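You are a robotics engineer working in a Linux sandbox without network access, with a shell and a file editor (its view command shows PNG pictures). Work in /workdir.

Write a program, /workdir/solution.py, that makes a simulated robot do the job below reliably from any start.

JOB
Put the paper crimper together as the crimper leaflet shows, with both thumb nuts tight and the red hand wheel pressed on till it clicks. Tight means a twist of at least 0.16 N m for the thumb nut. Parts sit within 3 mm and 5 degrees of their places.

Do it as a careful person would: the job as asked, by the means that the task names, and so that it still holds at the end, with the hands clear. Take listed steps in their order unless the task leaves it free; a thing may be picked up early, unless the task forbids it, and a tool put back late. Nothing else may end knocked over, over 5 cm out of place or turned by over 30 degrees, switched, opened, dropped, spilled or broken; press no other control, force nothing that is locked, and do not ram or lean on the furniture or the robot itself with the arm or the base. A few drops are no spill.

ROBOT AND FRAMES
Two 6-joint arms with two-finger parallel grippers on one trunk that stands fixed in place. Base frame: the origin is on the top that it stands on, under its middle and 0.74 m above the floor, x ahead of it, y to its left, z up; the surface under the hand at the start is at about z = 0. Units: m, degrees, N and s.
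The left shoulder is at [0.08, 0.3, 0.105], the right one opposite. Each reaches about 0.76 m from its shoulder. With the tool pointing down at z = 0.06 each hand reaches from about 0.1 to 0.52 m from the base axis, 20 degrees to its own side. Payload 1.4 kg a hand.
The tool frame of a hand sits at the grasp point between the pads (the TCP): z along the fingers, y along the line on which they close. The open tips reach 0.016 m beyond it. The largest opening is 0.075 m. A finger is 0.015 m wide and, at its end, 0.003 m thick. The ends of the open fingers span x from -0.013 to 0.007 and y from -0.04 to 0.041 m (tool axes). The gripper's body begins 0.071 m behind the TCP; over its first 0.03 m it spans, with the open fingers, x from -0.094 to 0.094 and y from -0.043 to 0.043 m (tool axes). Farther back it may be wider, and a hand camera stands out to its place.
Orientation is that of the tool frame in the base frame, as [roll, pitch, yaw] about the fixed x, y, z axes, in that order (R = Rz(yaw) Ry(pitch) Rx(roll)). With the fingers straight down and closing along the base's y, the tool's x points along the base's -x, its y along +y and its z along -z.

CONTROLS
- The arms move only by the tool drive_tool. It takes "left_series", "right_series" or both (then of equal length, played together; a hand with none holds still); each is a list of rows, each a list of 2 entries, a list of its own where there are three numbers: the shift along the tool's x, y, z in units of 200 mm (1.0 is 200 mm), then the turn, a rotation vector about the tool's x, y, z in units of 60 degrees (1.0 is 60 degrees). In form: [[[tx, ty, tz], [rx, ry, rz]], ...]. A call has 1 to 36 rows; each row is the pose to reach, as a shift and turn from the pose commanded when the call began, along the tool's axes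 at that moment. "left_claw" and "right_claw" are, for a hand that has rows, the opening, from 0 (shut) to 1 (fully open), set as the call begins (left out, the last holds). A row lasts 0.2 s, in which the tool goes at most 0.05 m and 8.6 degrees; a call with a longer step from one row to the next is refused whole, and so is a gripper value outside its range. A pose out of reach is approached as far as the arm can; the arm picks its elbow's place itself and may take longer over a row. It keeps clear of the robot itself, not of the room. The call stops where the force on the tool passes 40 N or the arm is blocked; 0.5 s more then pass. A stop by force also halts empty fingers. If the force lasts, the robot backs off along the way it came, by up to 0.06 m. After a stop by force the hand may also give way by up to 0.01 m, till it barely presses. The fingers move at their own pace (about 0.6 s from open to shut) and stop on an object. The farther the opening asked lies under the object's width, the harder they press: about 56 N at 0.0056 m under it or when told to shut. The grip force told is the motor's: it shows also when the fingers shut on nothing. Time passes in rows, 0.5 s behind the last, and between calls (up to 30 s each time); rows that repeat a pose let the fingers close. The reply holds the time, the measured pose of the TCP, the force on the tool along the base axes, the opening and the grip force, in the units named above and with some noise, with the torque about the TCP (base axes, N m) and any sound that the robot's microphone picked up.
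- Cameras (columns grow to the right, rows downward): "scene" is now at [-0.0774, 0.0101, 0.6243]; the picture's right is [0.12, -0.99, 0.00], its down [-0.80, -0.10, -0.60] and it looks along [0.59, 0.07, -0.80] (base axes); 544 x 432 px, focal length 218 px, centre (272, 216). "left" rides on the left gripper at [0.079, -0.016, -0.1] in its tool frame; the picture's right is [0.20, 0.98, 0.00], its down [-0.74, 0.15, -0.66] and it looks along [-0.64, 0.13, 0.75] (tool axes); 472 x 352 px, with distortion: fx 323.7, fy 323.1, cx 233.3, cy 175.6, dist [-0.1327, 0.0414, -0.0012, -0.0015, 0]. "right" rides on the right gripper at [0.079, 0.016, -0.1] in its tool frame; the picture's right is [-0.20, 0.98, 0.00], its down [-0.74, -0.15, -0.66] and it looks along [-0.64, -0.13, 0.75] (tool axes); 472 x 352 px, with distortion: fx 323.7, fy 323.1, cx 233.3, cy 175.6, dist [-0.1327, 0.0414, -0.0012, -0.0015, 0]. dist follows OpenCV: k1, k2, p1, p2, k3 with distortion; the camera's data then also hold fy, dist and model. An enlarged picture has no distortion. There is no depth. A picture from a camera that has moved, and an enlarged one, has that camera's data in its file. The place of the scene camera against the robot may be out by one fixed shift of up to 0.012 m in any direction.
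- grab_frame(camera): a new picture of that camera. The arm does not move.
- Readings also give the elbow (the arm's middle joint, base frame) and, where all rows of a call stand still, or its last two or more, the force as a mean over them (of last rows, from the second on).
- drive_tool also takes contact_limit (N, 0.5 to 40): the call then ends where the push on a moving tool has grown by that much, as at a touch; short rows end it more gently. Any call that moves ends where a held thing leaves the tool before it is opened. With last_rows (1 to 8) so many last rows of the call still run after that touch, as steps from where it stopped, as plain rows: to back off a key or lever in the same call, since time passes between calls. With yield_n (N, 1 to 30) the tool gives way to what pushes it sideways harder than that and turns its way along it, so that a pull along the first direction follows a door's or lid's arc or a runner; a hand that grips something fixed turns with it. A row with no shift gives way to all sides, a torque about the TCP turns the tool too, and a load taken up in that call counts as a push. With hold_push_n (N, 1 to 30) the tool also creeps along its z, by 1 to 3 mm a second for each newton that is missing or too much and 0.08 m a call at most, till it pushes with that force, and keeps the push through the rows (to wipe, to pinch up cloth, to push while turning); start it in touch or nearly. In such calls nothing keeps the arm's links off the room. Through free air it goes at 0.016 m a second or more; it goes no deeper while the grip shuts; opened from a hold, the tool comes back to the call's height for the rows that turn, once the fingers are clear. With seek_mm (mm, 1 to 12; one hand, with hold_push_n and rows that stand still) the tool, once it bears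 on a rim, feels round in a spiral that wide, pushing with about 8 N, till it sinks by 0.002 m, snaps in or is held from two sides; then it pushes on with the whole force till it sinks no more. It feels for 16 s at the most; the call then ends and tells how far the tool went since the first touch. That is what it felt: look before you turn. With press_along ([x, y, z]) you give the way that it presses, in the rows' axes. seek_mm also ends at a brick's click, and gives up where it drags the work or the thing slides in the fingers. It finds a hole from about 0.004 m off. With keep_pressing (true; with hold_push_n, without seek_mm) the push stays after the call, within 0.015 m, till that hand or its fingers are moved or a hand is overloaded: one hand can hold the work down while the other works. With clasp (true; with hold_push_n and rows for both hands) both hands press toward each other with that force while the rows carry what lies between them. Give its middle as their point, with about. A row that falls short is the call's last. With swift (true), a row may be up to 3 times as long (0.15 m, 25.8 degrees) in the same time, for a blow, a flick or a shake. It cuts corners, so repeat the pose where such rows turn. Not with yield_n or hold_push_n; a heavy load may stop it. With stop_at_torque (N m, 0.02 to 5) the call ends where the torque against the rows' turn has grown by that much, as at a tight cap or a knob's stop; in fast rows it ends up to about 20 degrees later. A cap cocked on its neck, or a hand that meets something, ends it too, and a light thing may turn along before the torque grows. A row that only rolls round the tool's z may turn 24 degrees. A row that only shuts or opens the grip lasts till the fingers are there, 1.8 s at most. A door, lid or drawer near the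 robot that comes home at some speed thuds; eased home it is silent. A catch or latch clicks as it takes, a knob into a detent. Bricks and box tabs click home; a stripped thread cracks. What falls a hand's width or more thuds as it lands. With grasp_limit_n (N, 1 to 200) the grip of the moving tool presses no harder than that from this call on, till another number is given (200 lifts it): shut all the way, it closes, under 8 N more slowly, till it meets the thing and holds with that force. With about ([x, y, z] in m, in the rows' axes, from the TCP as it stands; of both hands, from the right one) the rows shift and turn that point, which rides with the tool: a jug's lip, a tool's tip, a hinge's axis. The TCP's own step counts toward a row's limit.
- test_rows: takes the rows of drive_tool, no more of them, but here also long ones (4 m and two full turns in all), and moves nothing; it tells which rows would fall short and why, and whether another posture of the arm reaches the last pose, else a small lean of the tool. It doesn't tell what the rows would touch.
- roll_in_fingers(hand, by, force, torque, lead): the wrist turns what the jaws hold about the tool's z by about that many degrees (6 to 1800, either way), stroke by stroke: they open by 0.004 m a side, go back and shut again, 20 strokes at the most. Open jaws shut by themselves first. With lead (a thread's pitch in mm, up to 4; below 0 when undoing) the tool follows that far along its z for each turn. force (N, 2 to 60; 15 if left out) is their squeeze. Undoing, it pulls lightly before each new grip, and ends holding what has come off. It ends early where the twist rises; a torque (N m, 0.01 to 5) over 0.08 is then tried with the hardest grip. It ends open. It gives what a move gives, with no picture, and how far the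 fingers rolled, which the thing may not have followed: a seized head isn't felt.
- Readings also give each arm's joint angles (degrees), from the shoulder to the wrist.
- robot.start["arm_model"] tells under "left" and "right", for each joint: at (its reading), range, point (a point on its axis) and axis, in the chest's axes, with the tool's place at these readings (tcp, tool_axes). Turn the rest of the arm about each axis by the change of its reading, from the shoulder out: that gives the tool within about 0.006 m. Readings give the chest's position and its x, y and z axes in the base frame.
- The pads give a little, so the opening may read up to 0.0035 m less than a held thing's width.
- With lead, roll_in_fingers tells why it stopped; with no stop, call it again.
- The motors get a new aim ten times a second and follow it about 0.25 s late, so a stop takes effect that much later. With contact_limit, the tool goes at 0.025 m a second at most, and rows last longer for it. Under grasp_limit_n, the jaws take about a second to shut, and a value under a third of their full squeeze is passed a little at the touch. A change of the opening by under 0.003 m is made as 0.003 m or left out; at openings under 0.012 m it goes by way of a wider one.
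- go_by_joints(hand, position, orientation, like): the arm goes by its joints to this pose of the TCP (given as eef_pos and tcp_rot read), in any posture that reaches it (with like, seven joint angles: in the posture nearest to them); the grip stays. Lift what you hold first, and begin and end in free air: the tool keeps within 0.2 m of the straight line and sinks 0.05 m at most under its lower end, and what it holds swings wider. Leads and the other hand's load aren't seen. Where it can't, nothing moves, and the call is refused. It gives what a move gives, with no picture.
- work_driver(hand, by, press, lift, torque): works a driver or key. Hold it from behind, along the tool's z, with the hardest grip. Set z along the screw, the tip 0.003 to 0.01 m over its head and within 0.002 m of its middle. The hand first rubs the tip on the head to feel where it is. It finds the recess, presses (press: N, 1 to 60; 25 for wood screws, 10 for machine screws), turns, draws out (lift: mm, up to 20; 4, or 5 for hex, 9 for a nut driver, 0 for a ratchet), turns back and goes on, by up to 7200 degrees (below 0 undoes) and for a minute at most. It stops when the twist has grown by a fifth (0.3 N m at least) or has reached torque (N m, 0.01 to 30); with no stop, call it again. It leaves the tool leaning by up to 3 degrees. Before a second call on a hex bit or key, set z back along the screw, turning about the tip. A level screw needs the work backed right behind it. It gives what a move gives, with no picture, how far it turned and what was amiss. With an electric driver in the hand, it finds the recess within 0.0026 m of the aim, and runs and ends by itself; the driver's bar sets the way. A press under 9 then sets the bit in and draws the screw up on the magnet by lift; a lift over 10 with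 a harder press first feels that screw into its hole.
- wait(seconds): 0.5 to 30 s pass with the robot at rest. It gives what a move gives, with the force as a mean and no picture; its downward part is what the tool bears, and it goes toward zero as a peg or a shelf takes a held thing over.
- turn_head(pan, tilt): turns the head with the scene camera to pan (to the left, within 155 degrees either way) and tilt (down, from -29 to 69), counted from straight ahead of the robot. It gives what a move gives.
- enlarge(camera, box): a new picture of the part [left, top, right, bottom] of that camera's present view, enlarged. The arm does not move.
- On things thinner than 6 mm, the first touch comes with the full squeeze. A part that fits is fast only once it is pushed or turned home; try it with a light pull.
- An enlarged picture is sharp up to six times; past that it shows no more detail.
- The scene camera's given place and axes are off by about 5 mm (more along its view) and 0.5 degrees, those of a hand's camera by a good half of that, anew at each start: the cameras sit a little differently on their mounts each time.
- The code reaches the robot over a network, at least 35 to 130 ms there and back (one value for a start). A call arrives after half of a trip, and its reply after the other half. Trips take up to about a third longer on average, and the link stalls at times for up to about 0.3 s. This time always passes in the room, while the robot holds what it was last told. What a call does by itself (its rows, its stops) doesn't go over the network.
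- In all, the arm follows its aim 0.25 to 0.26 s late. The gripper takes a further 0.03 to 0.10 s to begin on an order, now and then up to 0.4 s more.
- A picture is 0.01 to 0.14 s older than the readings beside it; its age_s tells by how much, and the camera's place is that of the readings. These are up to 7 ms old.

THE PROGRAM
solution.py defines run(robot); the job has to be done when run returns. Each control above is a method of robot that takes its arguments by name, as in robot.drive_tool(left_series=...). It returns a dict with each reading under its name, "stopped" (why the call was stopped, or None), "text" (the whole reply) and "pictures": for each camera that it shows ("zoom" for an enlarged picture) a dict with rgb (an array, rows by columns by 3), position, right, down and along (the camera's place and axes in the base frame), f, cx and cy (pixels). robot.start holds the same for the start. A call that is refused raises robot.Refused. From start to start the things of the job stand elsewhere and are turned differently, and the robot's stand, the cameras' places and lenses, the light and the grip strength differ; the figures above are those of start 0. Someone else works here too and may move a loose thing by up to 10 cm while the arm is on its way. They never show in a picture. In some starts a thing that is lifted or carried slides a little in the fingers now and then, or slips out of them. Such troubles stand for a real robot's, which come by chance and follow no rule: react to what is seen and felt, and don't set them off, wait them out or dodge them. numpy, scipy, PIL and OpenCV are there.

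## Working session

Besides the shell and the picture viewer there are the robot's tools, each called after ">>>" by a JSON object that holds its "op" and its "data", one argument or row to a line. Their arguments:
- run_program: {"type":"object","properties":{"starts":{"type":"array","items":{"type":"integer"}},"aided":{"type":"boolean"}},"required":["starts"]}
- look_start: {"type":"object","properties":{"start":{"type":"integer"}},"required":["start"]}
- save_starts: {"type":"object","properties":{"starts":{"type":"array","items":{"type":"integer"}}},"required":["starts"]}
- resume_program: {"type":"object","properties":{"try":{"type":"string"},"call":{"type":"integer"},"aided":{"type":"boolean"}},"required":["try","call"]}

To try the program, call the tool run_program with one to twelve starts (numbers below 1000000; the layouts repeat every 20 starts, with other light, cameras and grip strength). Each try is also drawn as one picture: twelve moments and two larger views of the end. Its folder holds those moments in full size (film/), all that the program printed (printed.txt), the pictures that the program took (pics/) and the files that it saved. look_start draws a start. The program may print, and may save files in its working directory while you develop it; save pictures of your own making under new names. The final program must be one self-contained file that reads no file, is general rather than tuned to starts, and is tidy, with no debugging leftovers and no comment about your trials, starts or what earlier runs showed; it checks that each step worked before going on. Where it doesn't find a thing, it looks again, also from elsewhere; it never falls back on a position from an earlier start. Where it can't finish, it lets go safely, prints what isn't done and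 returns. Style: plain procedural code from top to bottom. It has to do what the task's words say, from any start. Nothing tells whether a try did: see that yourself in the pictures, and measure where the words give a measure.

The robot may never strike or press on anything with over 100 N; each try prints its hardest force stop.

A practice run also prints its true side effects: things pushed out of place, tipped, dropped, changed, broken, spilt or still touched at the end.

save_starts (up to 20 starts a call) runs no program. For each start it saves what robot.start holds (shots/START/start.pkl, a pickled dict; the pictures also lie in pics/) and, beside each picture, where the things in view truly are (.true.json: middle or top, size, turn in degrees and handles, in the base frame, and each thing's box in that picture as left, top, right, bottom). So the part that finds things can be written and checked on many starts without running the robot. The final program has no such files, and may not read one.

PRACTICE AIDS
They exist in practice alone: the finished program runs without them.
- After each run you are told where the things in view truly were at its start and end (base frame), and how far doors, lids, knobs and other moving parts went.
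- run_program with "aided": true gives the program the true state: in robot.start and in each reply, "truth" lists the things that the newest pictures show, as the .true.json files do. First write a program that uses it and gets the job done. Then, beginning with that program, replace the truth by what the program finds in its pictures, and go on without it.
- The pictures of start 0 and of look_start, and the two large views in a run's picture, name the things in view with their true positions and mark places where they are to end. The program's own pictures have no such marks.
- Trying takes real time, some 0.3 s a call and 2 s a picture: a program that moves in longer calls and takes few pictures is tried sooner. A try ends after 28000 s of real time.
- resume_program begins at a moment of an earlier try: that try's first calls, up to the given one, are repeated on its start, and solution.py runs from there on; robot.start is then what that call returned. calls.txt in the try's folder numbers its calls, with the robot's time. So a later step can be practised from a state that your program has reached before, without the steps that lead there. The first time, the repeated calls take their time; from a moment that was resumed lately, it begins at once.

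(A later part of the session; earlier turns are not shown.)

```bash
cd /workdir; sed -n 295,470p runs/053_start54/log.txt | cut -c1-190
```

```text
> stroke c611 0.0 cpu0
> twist c613 h1.5 to 90 lag -0.1  M[0.00 0.02 -0.05] F[1 -0 -0] w41.6 cpu0
 L54 c616 thumb ok sup 0.96/108 0.98/108 1.00/67 0.91/154 dT [0.3 0.0 0.4 -0.1 -0.1 0.1] dP [-0.2 -0.5 0.1 -0.2 0.0 -0.0] at [16.5 54.8 118.5 -0.2 0.1 -45.0]
> twist c618 h1.2 to -84 lag 0.4  M[0.08 0.08 0.06] F[1 -1 1] w24.2 cpu0
> stroke c618 0.0 cpu0
> twist c620 h1.1 to 90 lag 0.4  M[0.00 0.06 -0.04] F[1 -1 -1] w42.1 cpu0
> twist c622 h0.8 to -84 lag 0.4  M[-0.01 0.17 0.03] F[2 -2 -0] w24.6 cpu0
> stroke c622 0.0 cpu0
> twist c624 h0.6 to 90 lag 0.0  M[0.00 0.03 -0.03] F[1 -2 0] w41.6 cpu0
> twist c626 h0.3 to -84 lag 0.4  M[0.07 0.08 0.07] F[2 -1 -0] w24.5 cpu0
> stroke c626 0.0 cpu0
> twist c628 h0.1 to 90 lag 0.3  M[-0.01 0.00 0.00] F[0 0 -2] w41.4 cpu0
 L55 c631 thumb ok sup 0.99/108 0.98/108 0.99/65 0.94/157 dT [-0.1 -0.2 0.3 -0.0 -0.1 0.0] dP [-0.3 -0.3 0.1 -0.4 0.2 -0.0] at [16.6 55.0 117.2 -0.3 0.4 -45.0]
> twist c633 h-0.1 to 78 lag 0.9  M[-0.25 -0.27 0.06] F[0 1 0] w23.8 cpu0
> twist c635 h-0.1 to 66 lag 0.3  M[0.26 0.11 0.03] F[1 -0 -0] w23.8 cpu0
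> twist c637 h-0.1 to 54 lag 0.6  M[-0.04 -0.15 0.10] F[-1 1 1] w23.8 cpu0
> twist c639 h-0.1 to 42 lag 0.4  M[0.12 -0.13 0.15] F[0 -2 -0] w23.8 cpu0
> twist c641 h-0.1 to 30 lag 0.9  M[0.11 -0.07 0.18] F[0 -3 1] w23.8 cpu0
> twist c643 h-0.1 to 18 lag 1.6  M[-0.19 -0.14 0.19] F[-1 -1 1] w23.8 cpu0
> twist c645 h-0.1 to 6 lag 2.5  M[0.21 0.12 0.42] F[1 -2 -0] w23.8 cpu0
> twist c647 h-0.1 to -6 lag 3.3  M[0.06 -0.15 0.61] F[-1 -3 -1] w24.0 cpu0
> twist c649 h-0.1 to -18 lag 3.9  M[0.25 0.04 0.63] F[-0 -3 -0] w24.0 cpu0
> twist c651 h-0.1 to -30 lag 4.3  M[0.16 -0.24 0.77] F[0 -4 0] w24.2 cpu0
> stroke c651 6.709886499181954 cpu0
> twist c653 h0.0 to -25 lag 0.4  M[0.06 -0.05 0.01] F[-1 1 -1] w42.1 cpu0
 L56 c656 thumb ok sup 0.94/108 0.96/108 0.00/0 0.62/511 dT [-0.8 -0.9 -0.1 0.1 -0.0 0.0] dP [-1.7 2.3 0.2 -0.3 0.0 -0.2] at [17.1 57.6 117.2 -0.3 0.1 -45.3]
> screw c656 True cpu6
   s [-0.0 0.0 28.0] short [0.2 0.2 -0.6 -0.2 -0.2 0.0] F [1 -1 -0]  w 42.1
 L57 c662 thumb ok sup 0.98/108 0.96/108 0.96/51 0.64/399 dT [0.0 -0.3 -0.1 0.0 -0.0 0.1] dP [-1.7 1.4 0.6 -0.2 -0.1 -0.1] at [16.7 56.9 117.6 -0.3 0.0 -45.2]
> check_seat c662 True cpu1
> free_hand c662 None cpu0
>>> left thumb nut True c662 real 574
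> review bridg 0.99/286 thumb 0.51/109 True stand [-7.4 5.7 0.0 -0.0 -0.0 -10.3]
== kept s6 at call 667
> choose c667 right thumb nut direct right c2.8 w26 15/20>64/20 op 16 16 from [156 -195 17 0 0 11] cpu1
 L58 c673 thumb ok sup 0.97/108 0.97/108 0.96/109 0.97/56 dT [-0.5 0.1 -0.5 -0.1 0.1 0.2] dP [0.3 -0.1 -0.5 0.3 0.0 0.0] at [156.3 -195.0 16.6 0.3 0.1 11.2]
   s [-1.7 0.2 -31.0] short [2.4 0.5 0.7 0.3 -0.1 -0.1] F [-3 -1 -2]  w 42.2
 L59 c678 thumb ok sup 0.99/108 0.96/108 0.99/83 0.98/65 dT [-0.7 -0.0 -0.6 -0.1 0.1 0.1] dP [-0.1 -0.1 0.1 -0.5 -0.0 -0.1] at [156.4 -195.0 16.8 -0.2 -0.0 11.1]
   s [2.9 0.6 -12.6] short [1.7 -0.3 1.8 -0.1 -0.5 -0.1] F [2 -1 -0]  w 42.2
 L60 c683 thumb ok sup 1.00/108 0.96/108 0.98/72 0.96/60 dT [-0.1 -0.6 -0.2 -0.1 0.1 0.0] dP [-0.9 0.2 0.5 0.2 0.3 -0.0] at [155.7 -194.9 17.3 0.0 0.3 11.1]
   n [-1.8 0.1 -2.0 -0.1 -0.3 0.2] got [0.8 0.5 -0.7 -0.0 0.3 0.4] dq [0.0 0.0 -0.1 0.4 -0.1 0.4]
   n [-2.6 -0.4 -1.4 -0.1 -0.6 -0.2] got [-0.2 0.1 -0.1 -0.0 -0.0 0.0] dq [0.0 0.0 -0.0 0.0 0.0 0.0]
   n [-2.5 -0.5 -1.3 -0.1 -0.6 -0.2] got [-0.3 0.2 -1.0 -0.0 0.1 -0.1] dq [0.0 -0.0 -0.2 0.3 0.0 -0.3]
> take c690 True cpu2
   s [0.0 0.0 40.0] short [-0.6 -0.4 -3.6 -0.1 0.4 -0.0] F [0 -0 -0]  w 24.2
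 L61 c700 thumb ok sup 1.00/76 0.99/71 0.44/18 0.88/600 dT [-0.8 0.3 1.3 0.1 0.1 0.2] dP [0.6 0.1 0.5 0.0 0.3 -0.0] at [-19.3 -55.5 145.2 0.0 0.3 74.6]
   s [2.3 0.0 -15.1] short [1.9 -0.5 -1.8 -0.3 0.2 0.0] F [2 2 2]  w 24.2
   n [0.3 -1.9 -3.4 0.0 0.3 0.0] got [0.2 -1.6 -2.7 -0.7 0.5 2.3] dq [0.1 0.5 0.0 0.0 0.0 -2.5]
   n [0.1 -0.3 -0.7 0.7 -0.2 -2.3] got [0.0 -0.1 -0.0 -0.1 0.0 0.4] dq [0.0 0.0 -0.0 0.0 -0.0 -0.4]
 L62 c709 thumb ok sup 0.99/76 0.99/75 0.43/18 0.89/534 dT [0.4 -0.8 0.4 -0.1 -0.0 -0.0] dP [0.5 -0.0 -0.3 -0.0 -0.3 0.0] at [-16.7 -55.2 129.5 -0.7 -0.6 77.6]
   n [0.1 0.5 -0.8 0.9 0.1 -2.6] got [-0.0 0.4 -0.0 0.1 -0.0 -0.4] dq [0.0 -0.0 0.0 -0.0 -0.0 0.6]
 L63 c714 thumb ok sup 1.00/76 0.99/78 0.32/14 0.88/537 dT [-0.0 -0.1 0.2 0.0 0.1 -0.1] dP [-0.3 0.0 0.2 0.0 0.1 0.0] at [-17.1 -55.4 129.8 -0.6 -0.4 77.1]
   n [0.5 0.1 -1.1 0.6 -0.1 -2.1] got [0.7 0.6 -1.3 0.1 0.1 1.6] dq [0.0 0.3 -0.0 0.0 -0.6 -1.6]
   n [-0.3 -0.6 0.2 0.5 -0.1 -3.7] got [0.2 -0.3 0.1 -0.2 -0.0 0.5] dq [0.0 0.0 -0.1 0.0 0.0 -0.5]
   n [-0.5 -0.3 0.1 0.7 -0.1 -4.2] got [-0.4 -0.4 -0.1 -0.0 0.1 -1.1] dq [-0.1 -0.0 0.0 -0.0 0.6 1.1]
 L64 c723 thumb ok sup 0.98/76 0.98/80 0.36/19 0.89/542 dT [0.5 -0.5 0.2 -0.0 -0.1 -0.1] dP [0.7 -0.0 -0.4 -0.0 -0.3 -0.0] at [-16.1 -54.7 128.3 -0.7 -0.6 78.1]
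   n [-0.5 0.9 0.4 0.9 0.0 -3.1] got [-0.4 0.7 -0.0 0.4 0.0 -2.7] dq [-0.0 -0.1 0.1 -0.1 0.5 2.7]
 L65 c728 thumb ok sup 1.00/76 1.00/80 0.34/17 0.91/531 dT [-0.0 -0.2 0.1 -0.0 0.0 -0.1] dP [-0.2 0.0 0.1 -0.0 0.1 0.0] at [-16.8 -55.3 128.4 -0.5 -0.2 75.4]
   n [0.0 0.0 -7.0 0.0 0.0 0.0] got [-0.9 0.2 -4.8 0.4 1.2 -0.1] dq [-0.0 1.0 -0.2 0.5 0.0 0.1]
   s [0.2 0.8 -3.2] short [0.2 0.7 -2.8 0.4 0.3 -0.2] F [2 3 6]  w 24.2
 L66 c735 thumb ok sup 0.98/76 1.00/80 0.31/15 0.91/540 dT [-0.3 -0.4 0.5 -0.1 0.2 0.1] dP [-0.5 0.0 0.3 0.1 0.2 -0.0] at [-17.5 -56.6 124.1 -0.6 0.4 75.3]
   s [-0.0 0.0 4.0] short [0.1 0.0 3.9 0.1 -0.1 -0.0] F [1 -0 -4]  w 24.2
 L67 c740 thumb ok sup 0.98/76 0.99/87 0.36/16 0.91/535 dT [0.1 0.1 0.1 0.0 0.0 -0.0] dP [-0.4 0.0 0.2 -0.0 0.1 -0.0] at [-17.7 -56.9 124.5 -0.7 0.5 75.3]
   n [2.1 -0.2 3.5 0.2 -0.8 -0.3] got [0.2 0.3 1.5 0.0 -0.4 -0.5] dq [0.0 -0.4 0.1 -0.2 0.0 0.5]
   n [1.9 -0.5 2.0 0.2 -0.3 0.2] got [2.1 -0.5 2.2 -0.2 -0.7 -0.2] dq [0.0 -0.2 -0.1 -0.4 -0.1 0.2]
 L68 c747 thumb ok sup 1.00/76 0.99/87 0.34/15 0.92/525 dT [-0.2 -0.2 -0.1 -0.1 0.1 -0.1] dP [-0.1 0.0 0.1 0.0 0.1 -0.0] at [-17.2 -55.2 128.2 -0.1 -0.4 74.6]
   n [0.0 0.0 -7.0 0.0 0.0 0.0] got [-0.7 0.2 -3.8 0.3 0.9 -0.1] dq [-0.0 0.8 -0.1 0.4 0.1 0.1]
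   s [0.6 0.5 -4.0] short [0.6 0.7 -3.6 -0.1 0.5 0.1] F [-1 -0 2]  w 24.2
 L69 c754 thumb ok sup 0.98/76 0.99/87 0.34/15 0.92/532 dT [-0.4 -0.6 0.5 -0.1 0.1 0.1] dP [-0.2 0.0 0.0 -0.0 0.6 -0.0] at [-17.8 -56.7 124.7 -0.5 0.0 74.9]
   s [-0.0 0.0 4.0] short [-0.1 -0.2 1.3 -0.1 0.1 -0.0] F [0 0 -2]  w 24.2
 L70 c759 thumb ok sup 1.00/76 0.99/83 0.29/14 0.92/528 dT [0.2 0.1 0.1 0.0 -0.0 -0.0] dP [0.5 -0.1 -0.3 -0.1 -0.1 -0.0] at [-17.4 -55.8 127.2 -0.5 -0.3 75.0]
   n [0.9 -0.1 1.5 0.5 -0.0 0.0] got [0.5 -1.3 2.5 -0.9 -0.5 3.0] dq [-0.1 -0.4 -0.1 0.0 -0.5 -3.2]
   n [0.4 1.1 -1.0 1.4 0.4 -3.0] got [0.4 0.8 -0.2 0.2 -0.1 0.1] dq [0.0 0.0 0.0 -0.1 -0.3 0.1]
   n [0.0 0.3 -0.8 1.1 0.5 -3.1] got [0.1 0.7 -0.7 0.3 0.1 -0.3] dq [-0.0 0.1 -0.0 0.0 -0.1 0.4]
   n [-0.0 -0.3 -0.1 0.9 0.4 -2.8] got [0.1 -0.1 0.1 -0.1 -0.0 0.1] dq [0.1 -0.0 -0.0 -0.0 0.1 -0.3]
 L71 c770 thumb ok sup 0.97/75 0.96/76 0.54/21 0.90/535 dT [-0.0 0.1 0.2 -0.0 -0.0 0.2] dP [1.1 -0.1 -0.6 0.1 -0.4 0.0] at [-17.0 -53.9 128.6 -0.2 -1.3 78.0]
   n [-1.1 -0.2 0.1 0.9 0.9 -3.0] got [-0.3 0.9 -0.0 0.7 0.1 -3.6] dq [0.1 -0.0 0.0 -0.1 0.7 3.7]
   n [-0.8 -1.2 0.2 0.2 0.8 0.5] got [-0.7 -1.2 -0.1 -0.1 0.2 -2.1] dq [-0.0 0.0 -0.1 0.1 0.9 2.0]
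 L72 c777 thumb ok sup 1.00/76 0.99/81 0.32/14 0.89/505 dT [0.3 -0.4 0.0 -0.0 -0.0 -0.2] dP [-0.8 0.0 0.5 -0.0 0.3 0.0] at [-17.0 -56.1 128.9 -0.2 -0.4 72.2]
   n [1.0 0.4 -0.2 0.4 0.2 2.8] got [0.5 -0.9 0.2 -0.7 -0.2 3.8] dq [0.0 -0.0 -0.0 0.0 -0.9 -3.9]
   n [0.5 1.3 -0.5 1.1 0.3 -0.9] got [0.8 1.8 0.3 0.5 -0.3 0.6] dq [0.0 -0.1 0.0 -0.0 -0.7 -0.4]
   n [-0.3 -0.5 -0.8 0.6 0.6 -1.5] got [-0.0 -0.5 0.1 -0.2 0.0 0.7] dq [-0.0 0.0 -0.0 0.1 -0.0 -0.8]
 L73 c786 thumb ok sup 0.97/73 0.95/76 0.57/21 0.89/544 dT [-0.6 0.4 -0.2 0.0 0.1 0.2] dP [1.2 -0.1 -0.7 0.0 -0.3 -0.0] at [-17.4 -53.4 128.7 -0.0 -1.3 77.4]
   n [-1.6 -0.7 0.0 0.7 0.9 -2.4] got [-0.8 0.1 -0.2 0.6 0.2 -5.1] dq [0.0 -0.0 0.1 -0.1 1.4 5.1]
   n [-0.8 -0.8 0.3 0.1 0.7 2.7] got [-0.4 -0.4 -0.0 0.2 0.1 -2.7] dq [-0.0 0.0 -0.0 -0.0 0.7 2.6]
   n [-0.4 -0.5 0.3 -0.1 0.6 5.4] got [-0.0 -0.4 0.2 0.1 0.1 -1.7] dq [0.0 0.0 -0.1 0.0 0.5 1.6]
   n [-0.4 -0.1 0.0 -0.2 0.5 7.1] got [-0.2 -0.2 0.1 0.2 0.0 -2.2] dq [0.0 -0.0 0.0 -0.0 0.6 2.1]
 L74 c797 thumb ok sup 1.00/76 1.00/77 0.56/18 0.93/512 dT [-0.2 -0.3 -0.0 -0.0 0.0 -0.1] dP [-0.8 0.1 0.5 -0.0 0.3 -0.0] at [-17.3 -56.0 129.1 0.4 0.1 65.7]
   n [1.0 0.1 -0.5 -0.4 0.2 9.3] got [0.7 -0.7 0.1 -0.9 -0.2 6.6] dq [-0.1 0.0 -0.0 0.0 -1.6 -6.6]
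   n [0.4 0.7 -0.5 0.6 0.3 2.7] got [0.1 0.7 0.1 0.3 -0.0 -0.8] dq [-0.0 -0.0 -0.0 -0.0 0.0 1.0]
   n [0.3 0.1 -0.6 0.3 0.3 3.5] got [0.1 0.1 -0.0 0.0 -0.0 -0.1] dq [0.1 0.0 -0.0 -0.0 0.0 0.1]
 L75 c806 thumb ok sup 1.00/76 1.00/75 0.43/16 0.92/503 dT [-0.2 0.3 0.3 0.1 0.0 0.0] dP [-0.6 0.1 0.3 -0.0 0.2 -0.0] at [-17.7 -55.4 129.9 -0.0 -0.3 71.4]
   n [0.5 -0.5 -1.2 0.2 0.2 3.6] got [0.5 -0.4 0.1 -0.4 -0.1 2.6] dq [0.1 0.0 -0.0 0.0 -0.6 -2.7]
 L76 c811 thumb ok sup 1.00/75 0.97/76 0.46/20 0.89/530 dT [-0.3 0.3 0.0 0.0 0.1 0.1] dP [1.1 -0.1 -0.6 0.0 -0.4 -0.0] at [-17.2 -53.8 129.4 0.1 -1.0 74.0]
   n [-1.2 -0.5 -0.7 0.5 0.8 1.0] got [-0.5 -0.5 0.1 0.3 0.2 -4.5] dq [-0.0 -0.0 -0.0 -0.1 1.4 4.5]
   n [-0.8 -0.1 -0.8 0.1 0.7 5.5] got [-0.4 -0.5 0.0 0.3 0.2 -4.4] dq [0.0 0.1 -0.1 0.1 1.1 4.2]
   n [-0.4 0.4 -0.8 -0.2 0.5 9.9] got [-0.2 0.5 -0.4 0.2 -0.0 -0.7] dq [0.0 -0.1 0.1 -0.1 0.0 0.7]
 L77 c820 thumb ok sup 1.00/76 1.00/76 0.55/18 0.93/515 dT [0.3 -0.4 0.3 -0.0 -0.1 -0.1] dP [-0.7 0.0 0.4 -0.0 0.2 0.0] at [-16.9 -55.8 129.8 0.5 -0.0 64.4]
   n [0.6 0.4 -1.1 -0.4 0.3 10.6] got [0.6 0.5 -1.6 -0.3 0.2 4.4] dq [0.0 0.3 -0.0 0.0 -1.4 -4.4]
   n [0.0 0.0 -7.0 0.0 0.0 0.0] got [-0.8 -0.0 -4.0 0.1 1.0 -0.0] dq [0.0 0.8 -0.2 0.4 0.3 -0.0]
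   s [1.0 0.0 -3.8] short [1.0 -0.0 -3.3 0.2 0.2 1.7] F [-1 2 2]  w 24.2
 L78 c829 thumb ok sup 0.99/76 0.99/87 0.36/16 0.91/514 dT [0.0 -0.8 0.3 0.0 0.2 -0.2] dP [-0.9 0.1 0.5 0.0 0.6 -0.0] at [-17.8 -57.0 124.6 -0.6 0.6 73.2]
   s [-0.0 0.0 4.0] short [-0.1 0.1 4.0 0.2 -0.1 -0.1] F [-2 -3 -5]  w 24.0
 L79 c834 thumb ok sup 0.98/76 0.97/80 0.39/17 0.92/523 dT [-0.1 0.1 0.1 -0.0 0.0 0.1] dP [0.0 0.0 0.0 -0.0 -0.1 -0.0] at [-17.9 -57.0 124.6 -0.7 0.7 73.4]
   n [2.2 -0.3 4.0 0.1 -0.9 1.6] got [3.1 -0.5 4.8 -0.3 -1.4 -0.1] dq [0.1 -0.6 -0.2 -0.5 -0.1 0.3]
   n [-0.9 0.3 -0.8 0.4 0.5 1.6] got [-0.3 0.9 0.0 0.7 0.2 -3.9] dq [-0.1 0.0 -0.1 0.0 0.9 3.9]
   n [-0.5 -0.7 -0.8 -0.3 0.3 5.5] got [-0.3 -0.5 -0.2 0.1 0.0 -2.4] dq [0.0 -0.1 0.1 -0.1 0.7 2.2]
 L80 c843 thumb ok sup 1.00/76 1.00/76 0.55/20 0.92/506 dT [0.0 -0.6 0.0 -0.1 0.0 -0.1] dP [0.0 0.0 -0.0 0.0 0.1 0.0] at [-16.9 -55.4 129.1 0.4 0.1 67.1]
   n [0.0 0.0 -7.0 0.0 0.0 0.0] got [-0.6 -0.0 -4.9 0.2 1.1 -0.1] dq [0.0 0.9 -0.1 0.3 0.0 0.1]
   s [0.8 0.3 -3.8] short [0.1 0.8 -3.5 0.3 0.4 0.4] F [0 -0 2]  w 24.0
 L81 c850 thumb ok sup 0.99/78 0.99/80 0.38/15 0.89/535 dT [-0.5 0.0 0.5 0.1 0.1 0.2] dP [-0.4 -0.0 -0.0 -0.0 0.3 0.0] at [-17.7 -56.3 124.5 -0.6 0.0 74.8]
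   s [-0.0 0.0 4.0] short [-0.4 -0.5 2.0 0.3 -0.2 -0.1] F [-0 -1 -1]  w 24.0
 L82 c855 thumb ok sup 0.97/78 0.99/80 0.48/17 0.89/527 dT [-0.1 -0.2 -0.0 -0.0 0.0 -0.0] dP [-0.2 -0.0 0.1 0.0 -0.1 -0.0] at [-17.5 -56.1 126.6 -0.7 0.4 74.9]
   n [1.3 -0.2 1.9 0.3 -0.7 0.1] got [1.1 -1.2 0.4 -1.0 -0.3 5.1] dq [0.1 0.0 -0.1 0.1 -1.0 -5.2]
   n [0.3 1.0 1.6 1.2 -0.4 -4.9] got [0.4 0.7 0.4 0.2 -0.2 0.1] dq [-0.0 -0.1 0.0 -0.0 -0.3 0.0]
   n [-0.0 0.3 1.1 1.1 -0.2 -5.0] got [0.0 0.3 2.5 -0.0 -0.4 -0.4] dq [0.0 -0.4 -0.0 -0.0 0.1 0.6]
 L83 c864 thumb ok sup 0.97/78 0.97/75 0.33/14 0.88/505 dT [-0.1 -0.1 0.0 -0.0 0.0 0.1] dP [-0.0 0.0 0.0 0.0 0.2 0.0] at [-17.3 -55.0 129.9 -0.9 -0.7 79.7]
   n [0.0 0.0 -7.0 0.0 0.0 0.0] got [-0.9 0.4 -5.6 0.5 1.2 -0.0] dq [0.0 1.1 -0.1 0.4 0.1 0.0]
   s [0.3 0.5 -3.9] short [0.8 -0.3 -3.3 -0.1 0.6 -0.5] F [-0 0 2]  w 24.2
 L84 c871 thumb ok sup 0.98/78 0.97/83 0.41/15 0.92/528 dT [0.3 -1.2 0.4 -0.2 0.0 -0.2] dP [-0.6 -0.0 0.0 0.1 0.9 -0.0] at [-17.5 -56.8 124.3 -0.9 0.3 75.4]
   s [-0.0 0.0 4.0] short [-0.3 -0.2 3.9 0.5 -0.4 0.0] F [-1 0 -4]  w 24.2
 L85 c876 thumb ok sup 0.98/78 0.99/89 0.46/16 0.92/530 dT [-0.1 -0.1 0.0 -0.0 0.0 0.0] dP [-0.0 0.0 0.0 -0.0 -0.6 -0.0] at [-17.5 -56.7 124.4 -0.8 0.5 75.4]
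   n [1.9 -0.0 3.9 0.3 -0.8 -0.3] got [1.6 -0.2 4.7 -0.2 -1.1 -0.5] dq [-0.0 -0.8 -0.0 -0.4 0.0 0.6]
 L86 c881 thumb ok sup 0.99/78 0.99/85 0.47/15 0.91/519 dT [-0.2 0.0 0.1 -0.0 0.1 -0.0] dP [-0.3 0.0 0.2 -0.0 0.1 0.0] at [-17.3 -55.6 129.3 -0.3 -0.5 74.9]
   n [0.7 -0.1 -1.0 0.5 0.2 0.1] got [0.7 -0.2 -2.6 -0.2 0.2 2.4] dq [0.1 0.4 0.1 -0.1 -0.7 -2.5]
   n [-0.0 0.2 1.6 0.7 -0.0 -2.3] got [0.2 0.1 1.2 0.0 -0.1 -0.2] dq [0.0 -0.1 -0.2 0.1 0.1 0.3]
 L87 c888 thumb ok sup 0.99/78 0.97/88 0.41/15 0.89/529 dT [-0.5 0.2 0.0 0.0 0.1 0.1] dP [0.2 -0.0 -0.1 0.0 -0.1 -0.0] at [-17.5 -54.4 127.8 -0.3 -0.6 77.1]
   n [-0.4 -0.6 0.5 0.6 0.3 -2.1] got [-0.6 -0.7 -0.1 -0.1 0.0 -1.1] dq [-0.0 -0.1 0.2 -0.2 0.6 1.0]
 L88 c893 thumb ok sup 0.99/78 0.99/89 0.48/15 0.90/520 dT [0.3 -0.2 -0.0 -0.1 -0.0 -0.1] dP [-0.0 -0.0 0.0 0.0 0.1 0.0] at [-16.7 -55.3 127.7 -0.5 -0.6 76.0]
   n [0.2 0.5 0.6 0.7 0.1 -1.0] got [0.1 0.5 0.1 0.2 -0.0 -0.6] dq [0.0 0.0 -0.0 0.0 0.0 0.7]
 L89 c898 thumb ok sup 0.99/78 0.99/89 0.42/15 0.90/523 dT [-0.1 0.1 0.0 -0.0 0.0 0.0] dP [-0.0 0.0 -0.0 0.0 -0.1 -0.0] at [-17.2 -55.1 127.8 -0.3 -0.5 75.4]
   n [0.0 0.0 -7.0 0.0 0.0 0.0] got [-0.8 -0.2 -3.4 0.2 0.9 -0.1] dq [-0.0 0.8 -0.3 0.5 0.1 -0.0]
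   s [0.3 0.6 -4.0] short [0.4 0.4 -3.7 0.1 0.5 -0.1] F [-0 -1 1]  w 24.0
 L90 c905 thumb ok sup 0.97/79 0.99/81 0.56/17 0.90/530 dT [-0.4 -0.4 0.3 -0.0 0.1 -0.1] dP [-0.3 -0.0 0.0 -0.1 0.8 -0.0] at [-17.7 -56.4 124.5 -0.9 0.3 75.1]
   s [-0.0 0.0 4.0] short [-0.9 -1.1 -0.7 -0.2 0.2 -0.0] F [-1 -1 -2]  w 24.0
 L91 c910 thumb ok sup 0.99/79 0.98/77 0.51/17 0.91/520 dT [-0.0 -0.1 0.2 -0.0 0.0 -0.0] dP [-0.2 0.1 0.1 0.0 0.2 -0.0] at [-17.1 -55.4 129.5 -0.9 0.2 75.1]
   n [0.5 0.1 -1.0 0.6 -0.6 -0.0] got [0.2 -0.3 0.3 -0.4 -0.1 1.6] dq [0.1 -0.1 0.0 0.0 -0.4 -1.8]
   n [0.3 0.4 -1.3 0.9 -0.5 -1.7] got [0.2 0.4 -1.5 0.3 0.2 -0.4] dq [0.1 0.2 0.0 -0.1 -0.0 0.6]
 L92 c917 thumb ok sup 0.98/79 0.98/82 0.48/17 0.88/526 dT [-0.4 0.4 0.1 0.1 0.1 0.1] dP [-0.0 -0.0 0.0 -0.0 0.0 -0.0] at [-17.6 -54.7 128.5 -1.0 0.3 76.4]
   n [-0.0 -0.6 -0.0 0.6 -0.7 -1.4] got [0.1 -0.5 0.1 -0.3 -0.1 0.5] dq [0.0 -0.1 0.1 -0.1 0.0 -0.7]
 L93 c922 thumb ok sup 0.98/79 0.97/88 0.49/16 0.89/523 dT [-0.0 0.0 0.1 -0.0 0.0 0.1] dP [0.0 0.0 -0.0 0.0 -0.0 -0.0] at [-17.2 -54.8 128.7 -1.1 0.0 77.0]
> insert c922 False cpu40
 L94 c929 thumb ok sup 0.95/78 0.95/81 0.96/47 0.98/65 dT [-0.9 -1.8 -1.0 -0.2 0.3 -0.1] dP [0.6 -0.1 -0.3 -0.0 -0.3 0.0] at [155.2 -195.7 55.2 -0.1 -0.5 26.6]
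   s [0.3 -0.2 -26.0] short [-1.3 -0.7 -0.8 0.0 0.3 -0.2] F [-1 -0 -1]  w 24.0
 L95 c934 thumb ok sup 1.00/78 0.98/81 0.95/47 0.94/58 dT [-0.8 -0.2 -0.9 -0.1 0.2 0.0] dP [0.2 -0.1 -0.1 0.0 0.0 -0.0] at [156.1 -195.1 29.0 -0.1 -0.1 26.3]
   s [-0.7 -0.5 -7.8] short [-1.4 -0.2 -0.1 0.0 0.2 -0.1] F [0 0 -1]  w 24.0
 L96 c939 thumb ok sup 0.92/78 0.96/81 0.93/47 0.97/57 dT [-0.5 0.1 -0.5 -0.1 0.1 0.1] dP [0.0 -0.0 0.0 0.0 0.1 -0.0] at [156.7 -195.1 20.8 -0.0 -0.0 26.3]
   s [-1.0 -0.3 -6.1] short [-0.8 -0.3 -2.8 0.0 0.1 -0.1] F [-0 -1 2]  w 24.0
   s [0.0 0.0 40.0] short [-1.3 -0.3 -1.7 -0.1 0.5 0.0] F [-1 0 -2]  w 41.9
 L97 c947 thumb ok sup 0.97/108 0.95/108 0.99/109 0.98/59 dT [-0.6 -0.0 -0.6 -0.0 0.2 0.0] dP [0.3 0.2 -0.3 0.4 0.0 0.2] at [156.9 -194.6 17.2 0.3 0.1 26.5]
> lay_down c947 True cpu4
> free_hand c947 None cpu7
> review bridg 0.99/286 thumb 0.52/109 True stand [-6.9 6.1 0.0 -0.0 -0.0 -10.5]
== kept s6_2 at call 952
> choose c952 right thumb nut direct right c2.8 w26 0/20>64/20 op 16 16 from [157 -194 17 0 0 27] cpu1
 L98 c958 thumb ok sup 0.95/108 0.98/108 0.99/109 0.97/58 dT [-0.4 -0.0 -0.5 -0.1 0.1 0.0] dP [-0.5 0.4 0.6 -0.1 0.3 0.1] at [156.5 -194.1 17.8 0.2 0.3 26.7]
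   s [-4.3 1.1 -30.7] short [0.3 0.7 1.7 -0.0 0.0 -0.0] F [-2 -0 -1]  w 41.9
 L99 c963 thumb ok sup 0.94/108 0.95/108 0.99/110 0.97/60 dT [-0.4 -0.1 -0.7 -0.0 0.1 0.0] dP [-0.3 0.2 0.1 -0.1 0.3 0.2] at [156.4 -194.0 18.0 0.0 0.5 26.9]
   s [0.5 0.9 -11.5] short [0.3 0.6 0.7 -0.1 -0.0 0.1] F [-2 -1 0]  w 41.9
 L100 c968 thumb ok sup 0.95/108 0.91/108 0.97/98 0.94/53 dT [-0.2 -0.2 -0.4 -0.1 0.1 0.0] dP [-0.4 0.1 0.0 0.2 0.1 -0.3] at [156.1 -194.0 18.0 0.2 0.7 26.7]
> take c969 True cpu3
   s [0.0 0.0 40.0] short [1.8 0.3 0.4 0.0 -0.2 0.0] F [-1 0 -1]  w 24.5
 L101 c979 thumb ok sup 1.00/79 1.00/83 0.61/18 0.89/588 dT [-0.8 0.6 0.6 0.1 0.0 0.2] dP [0.8 0.0 -0.3 0.0 -0.1 -0.0] at [-19.1 -52.8 143.4 0.2 -0.5 74.7]
   s [1.8 -2.5 -13.2] short [2.5 -1.4 1.2 0.3 -0.3 -0.3] F [0 0 0]  w 24.5
   n [-0.0 -2.9 -0.3 -0.1 -0.4 -0.3] got [0.2 -2.7 -0.0 -1.3 -0.0 3.6] dq [0.2 -0.0 0.1 -0.1 0.0 -3.8]
   n [-0.3 -0.1 -0.3 1.2 -0.4 -3.9] got [0.1 0.1 -0.0 -0.1 0.0 0.3] dq [0.0 0.0 -0.0 0.0 -0.1 -0.3]
   n [-0.4 -0.2 -0.3 1.2 -0.4 -4.2] got [0.1 1.1 0.1 0.3 0.0 -0.8] dq [0.1 0.0 -0.0 0.0 0.2 1.0]
   n [-0.4 -1.3 -0.3 0.9 -0.4 -3.4] got [-0.5 -1.5 -0.0 -0.5 0.1 -0.2] dq [0.0 -0.1 0.1 -0.1 0.5 0.0]
   n [0.1 0.2 -0.3 1.4 -0.5 -3.2] got [-0.1 0.3 -0.0 0.1 0.0 -0.3] dq [-0.1 0.0 -0.0 0.0 -0.1 0.3]
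   n [0.1 -0.1 -0.3 1.3 -0.6 -2.9] got [0.0 -0.2 0.0 -0.1 -0.0 0.2] dq [0.1 -0.0 0.0 -0.0 0.1 -0.4]
 L102 c996 thumb ok sup 0.98/79 0.99/83 0.57/14 0.90/528 dT [0.6 -1.0 0.1 -0.1 -0.0 -0.1] dP [-0.1 -0.0 0.0 -0.0 0.0 0.0] at [-16.4 -56.0 129.2 -1.7 -0.4 78.0]
   n [0.9 1.0 -0.5 1.5 -0.6 -3.0] got [0.9 1.2 0.0 0.2 -0.2 1.7] dq [-0.1 0.1 -0.1 0.1 -1.0 -1.6]
   n [-0.0 -0.2 -0.5 1.2 -0.4 -4.8] got [0.0 -0.1 0.1 -0.1 -0.0 0.1] dq [0.1 -0.0 -0.0 0.0 0.1 -0.1]
   n [-0.1 -0.1 -0.6 1.3 -0.4 -4.9] got [-0.0 -0.0 -0.0 -0.0 0.0 0.0] dq [-0.0 -0.0 0.0 0.0 -0.0 -0.0]
   n [-0.0 -0.1 -0.6 1.3 -0.4 -4.9] got [0.1 -0.2 0.0 -0.1 -0.0 0.2] dq [0.0 0.0 -0.0 -0.0 0.0 -0.2]
   n [-0.1 0.1 -0.6 1.4 -0.4 -5.2] got [-0.0 0.1 -0.0 -0.0 -0.0 0.0] dq [0.0 -0.0 0.0 -0.0 0.0 0.0]
```

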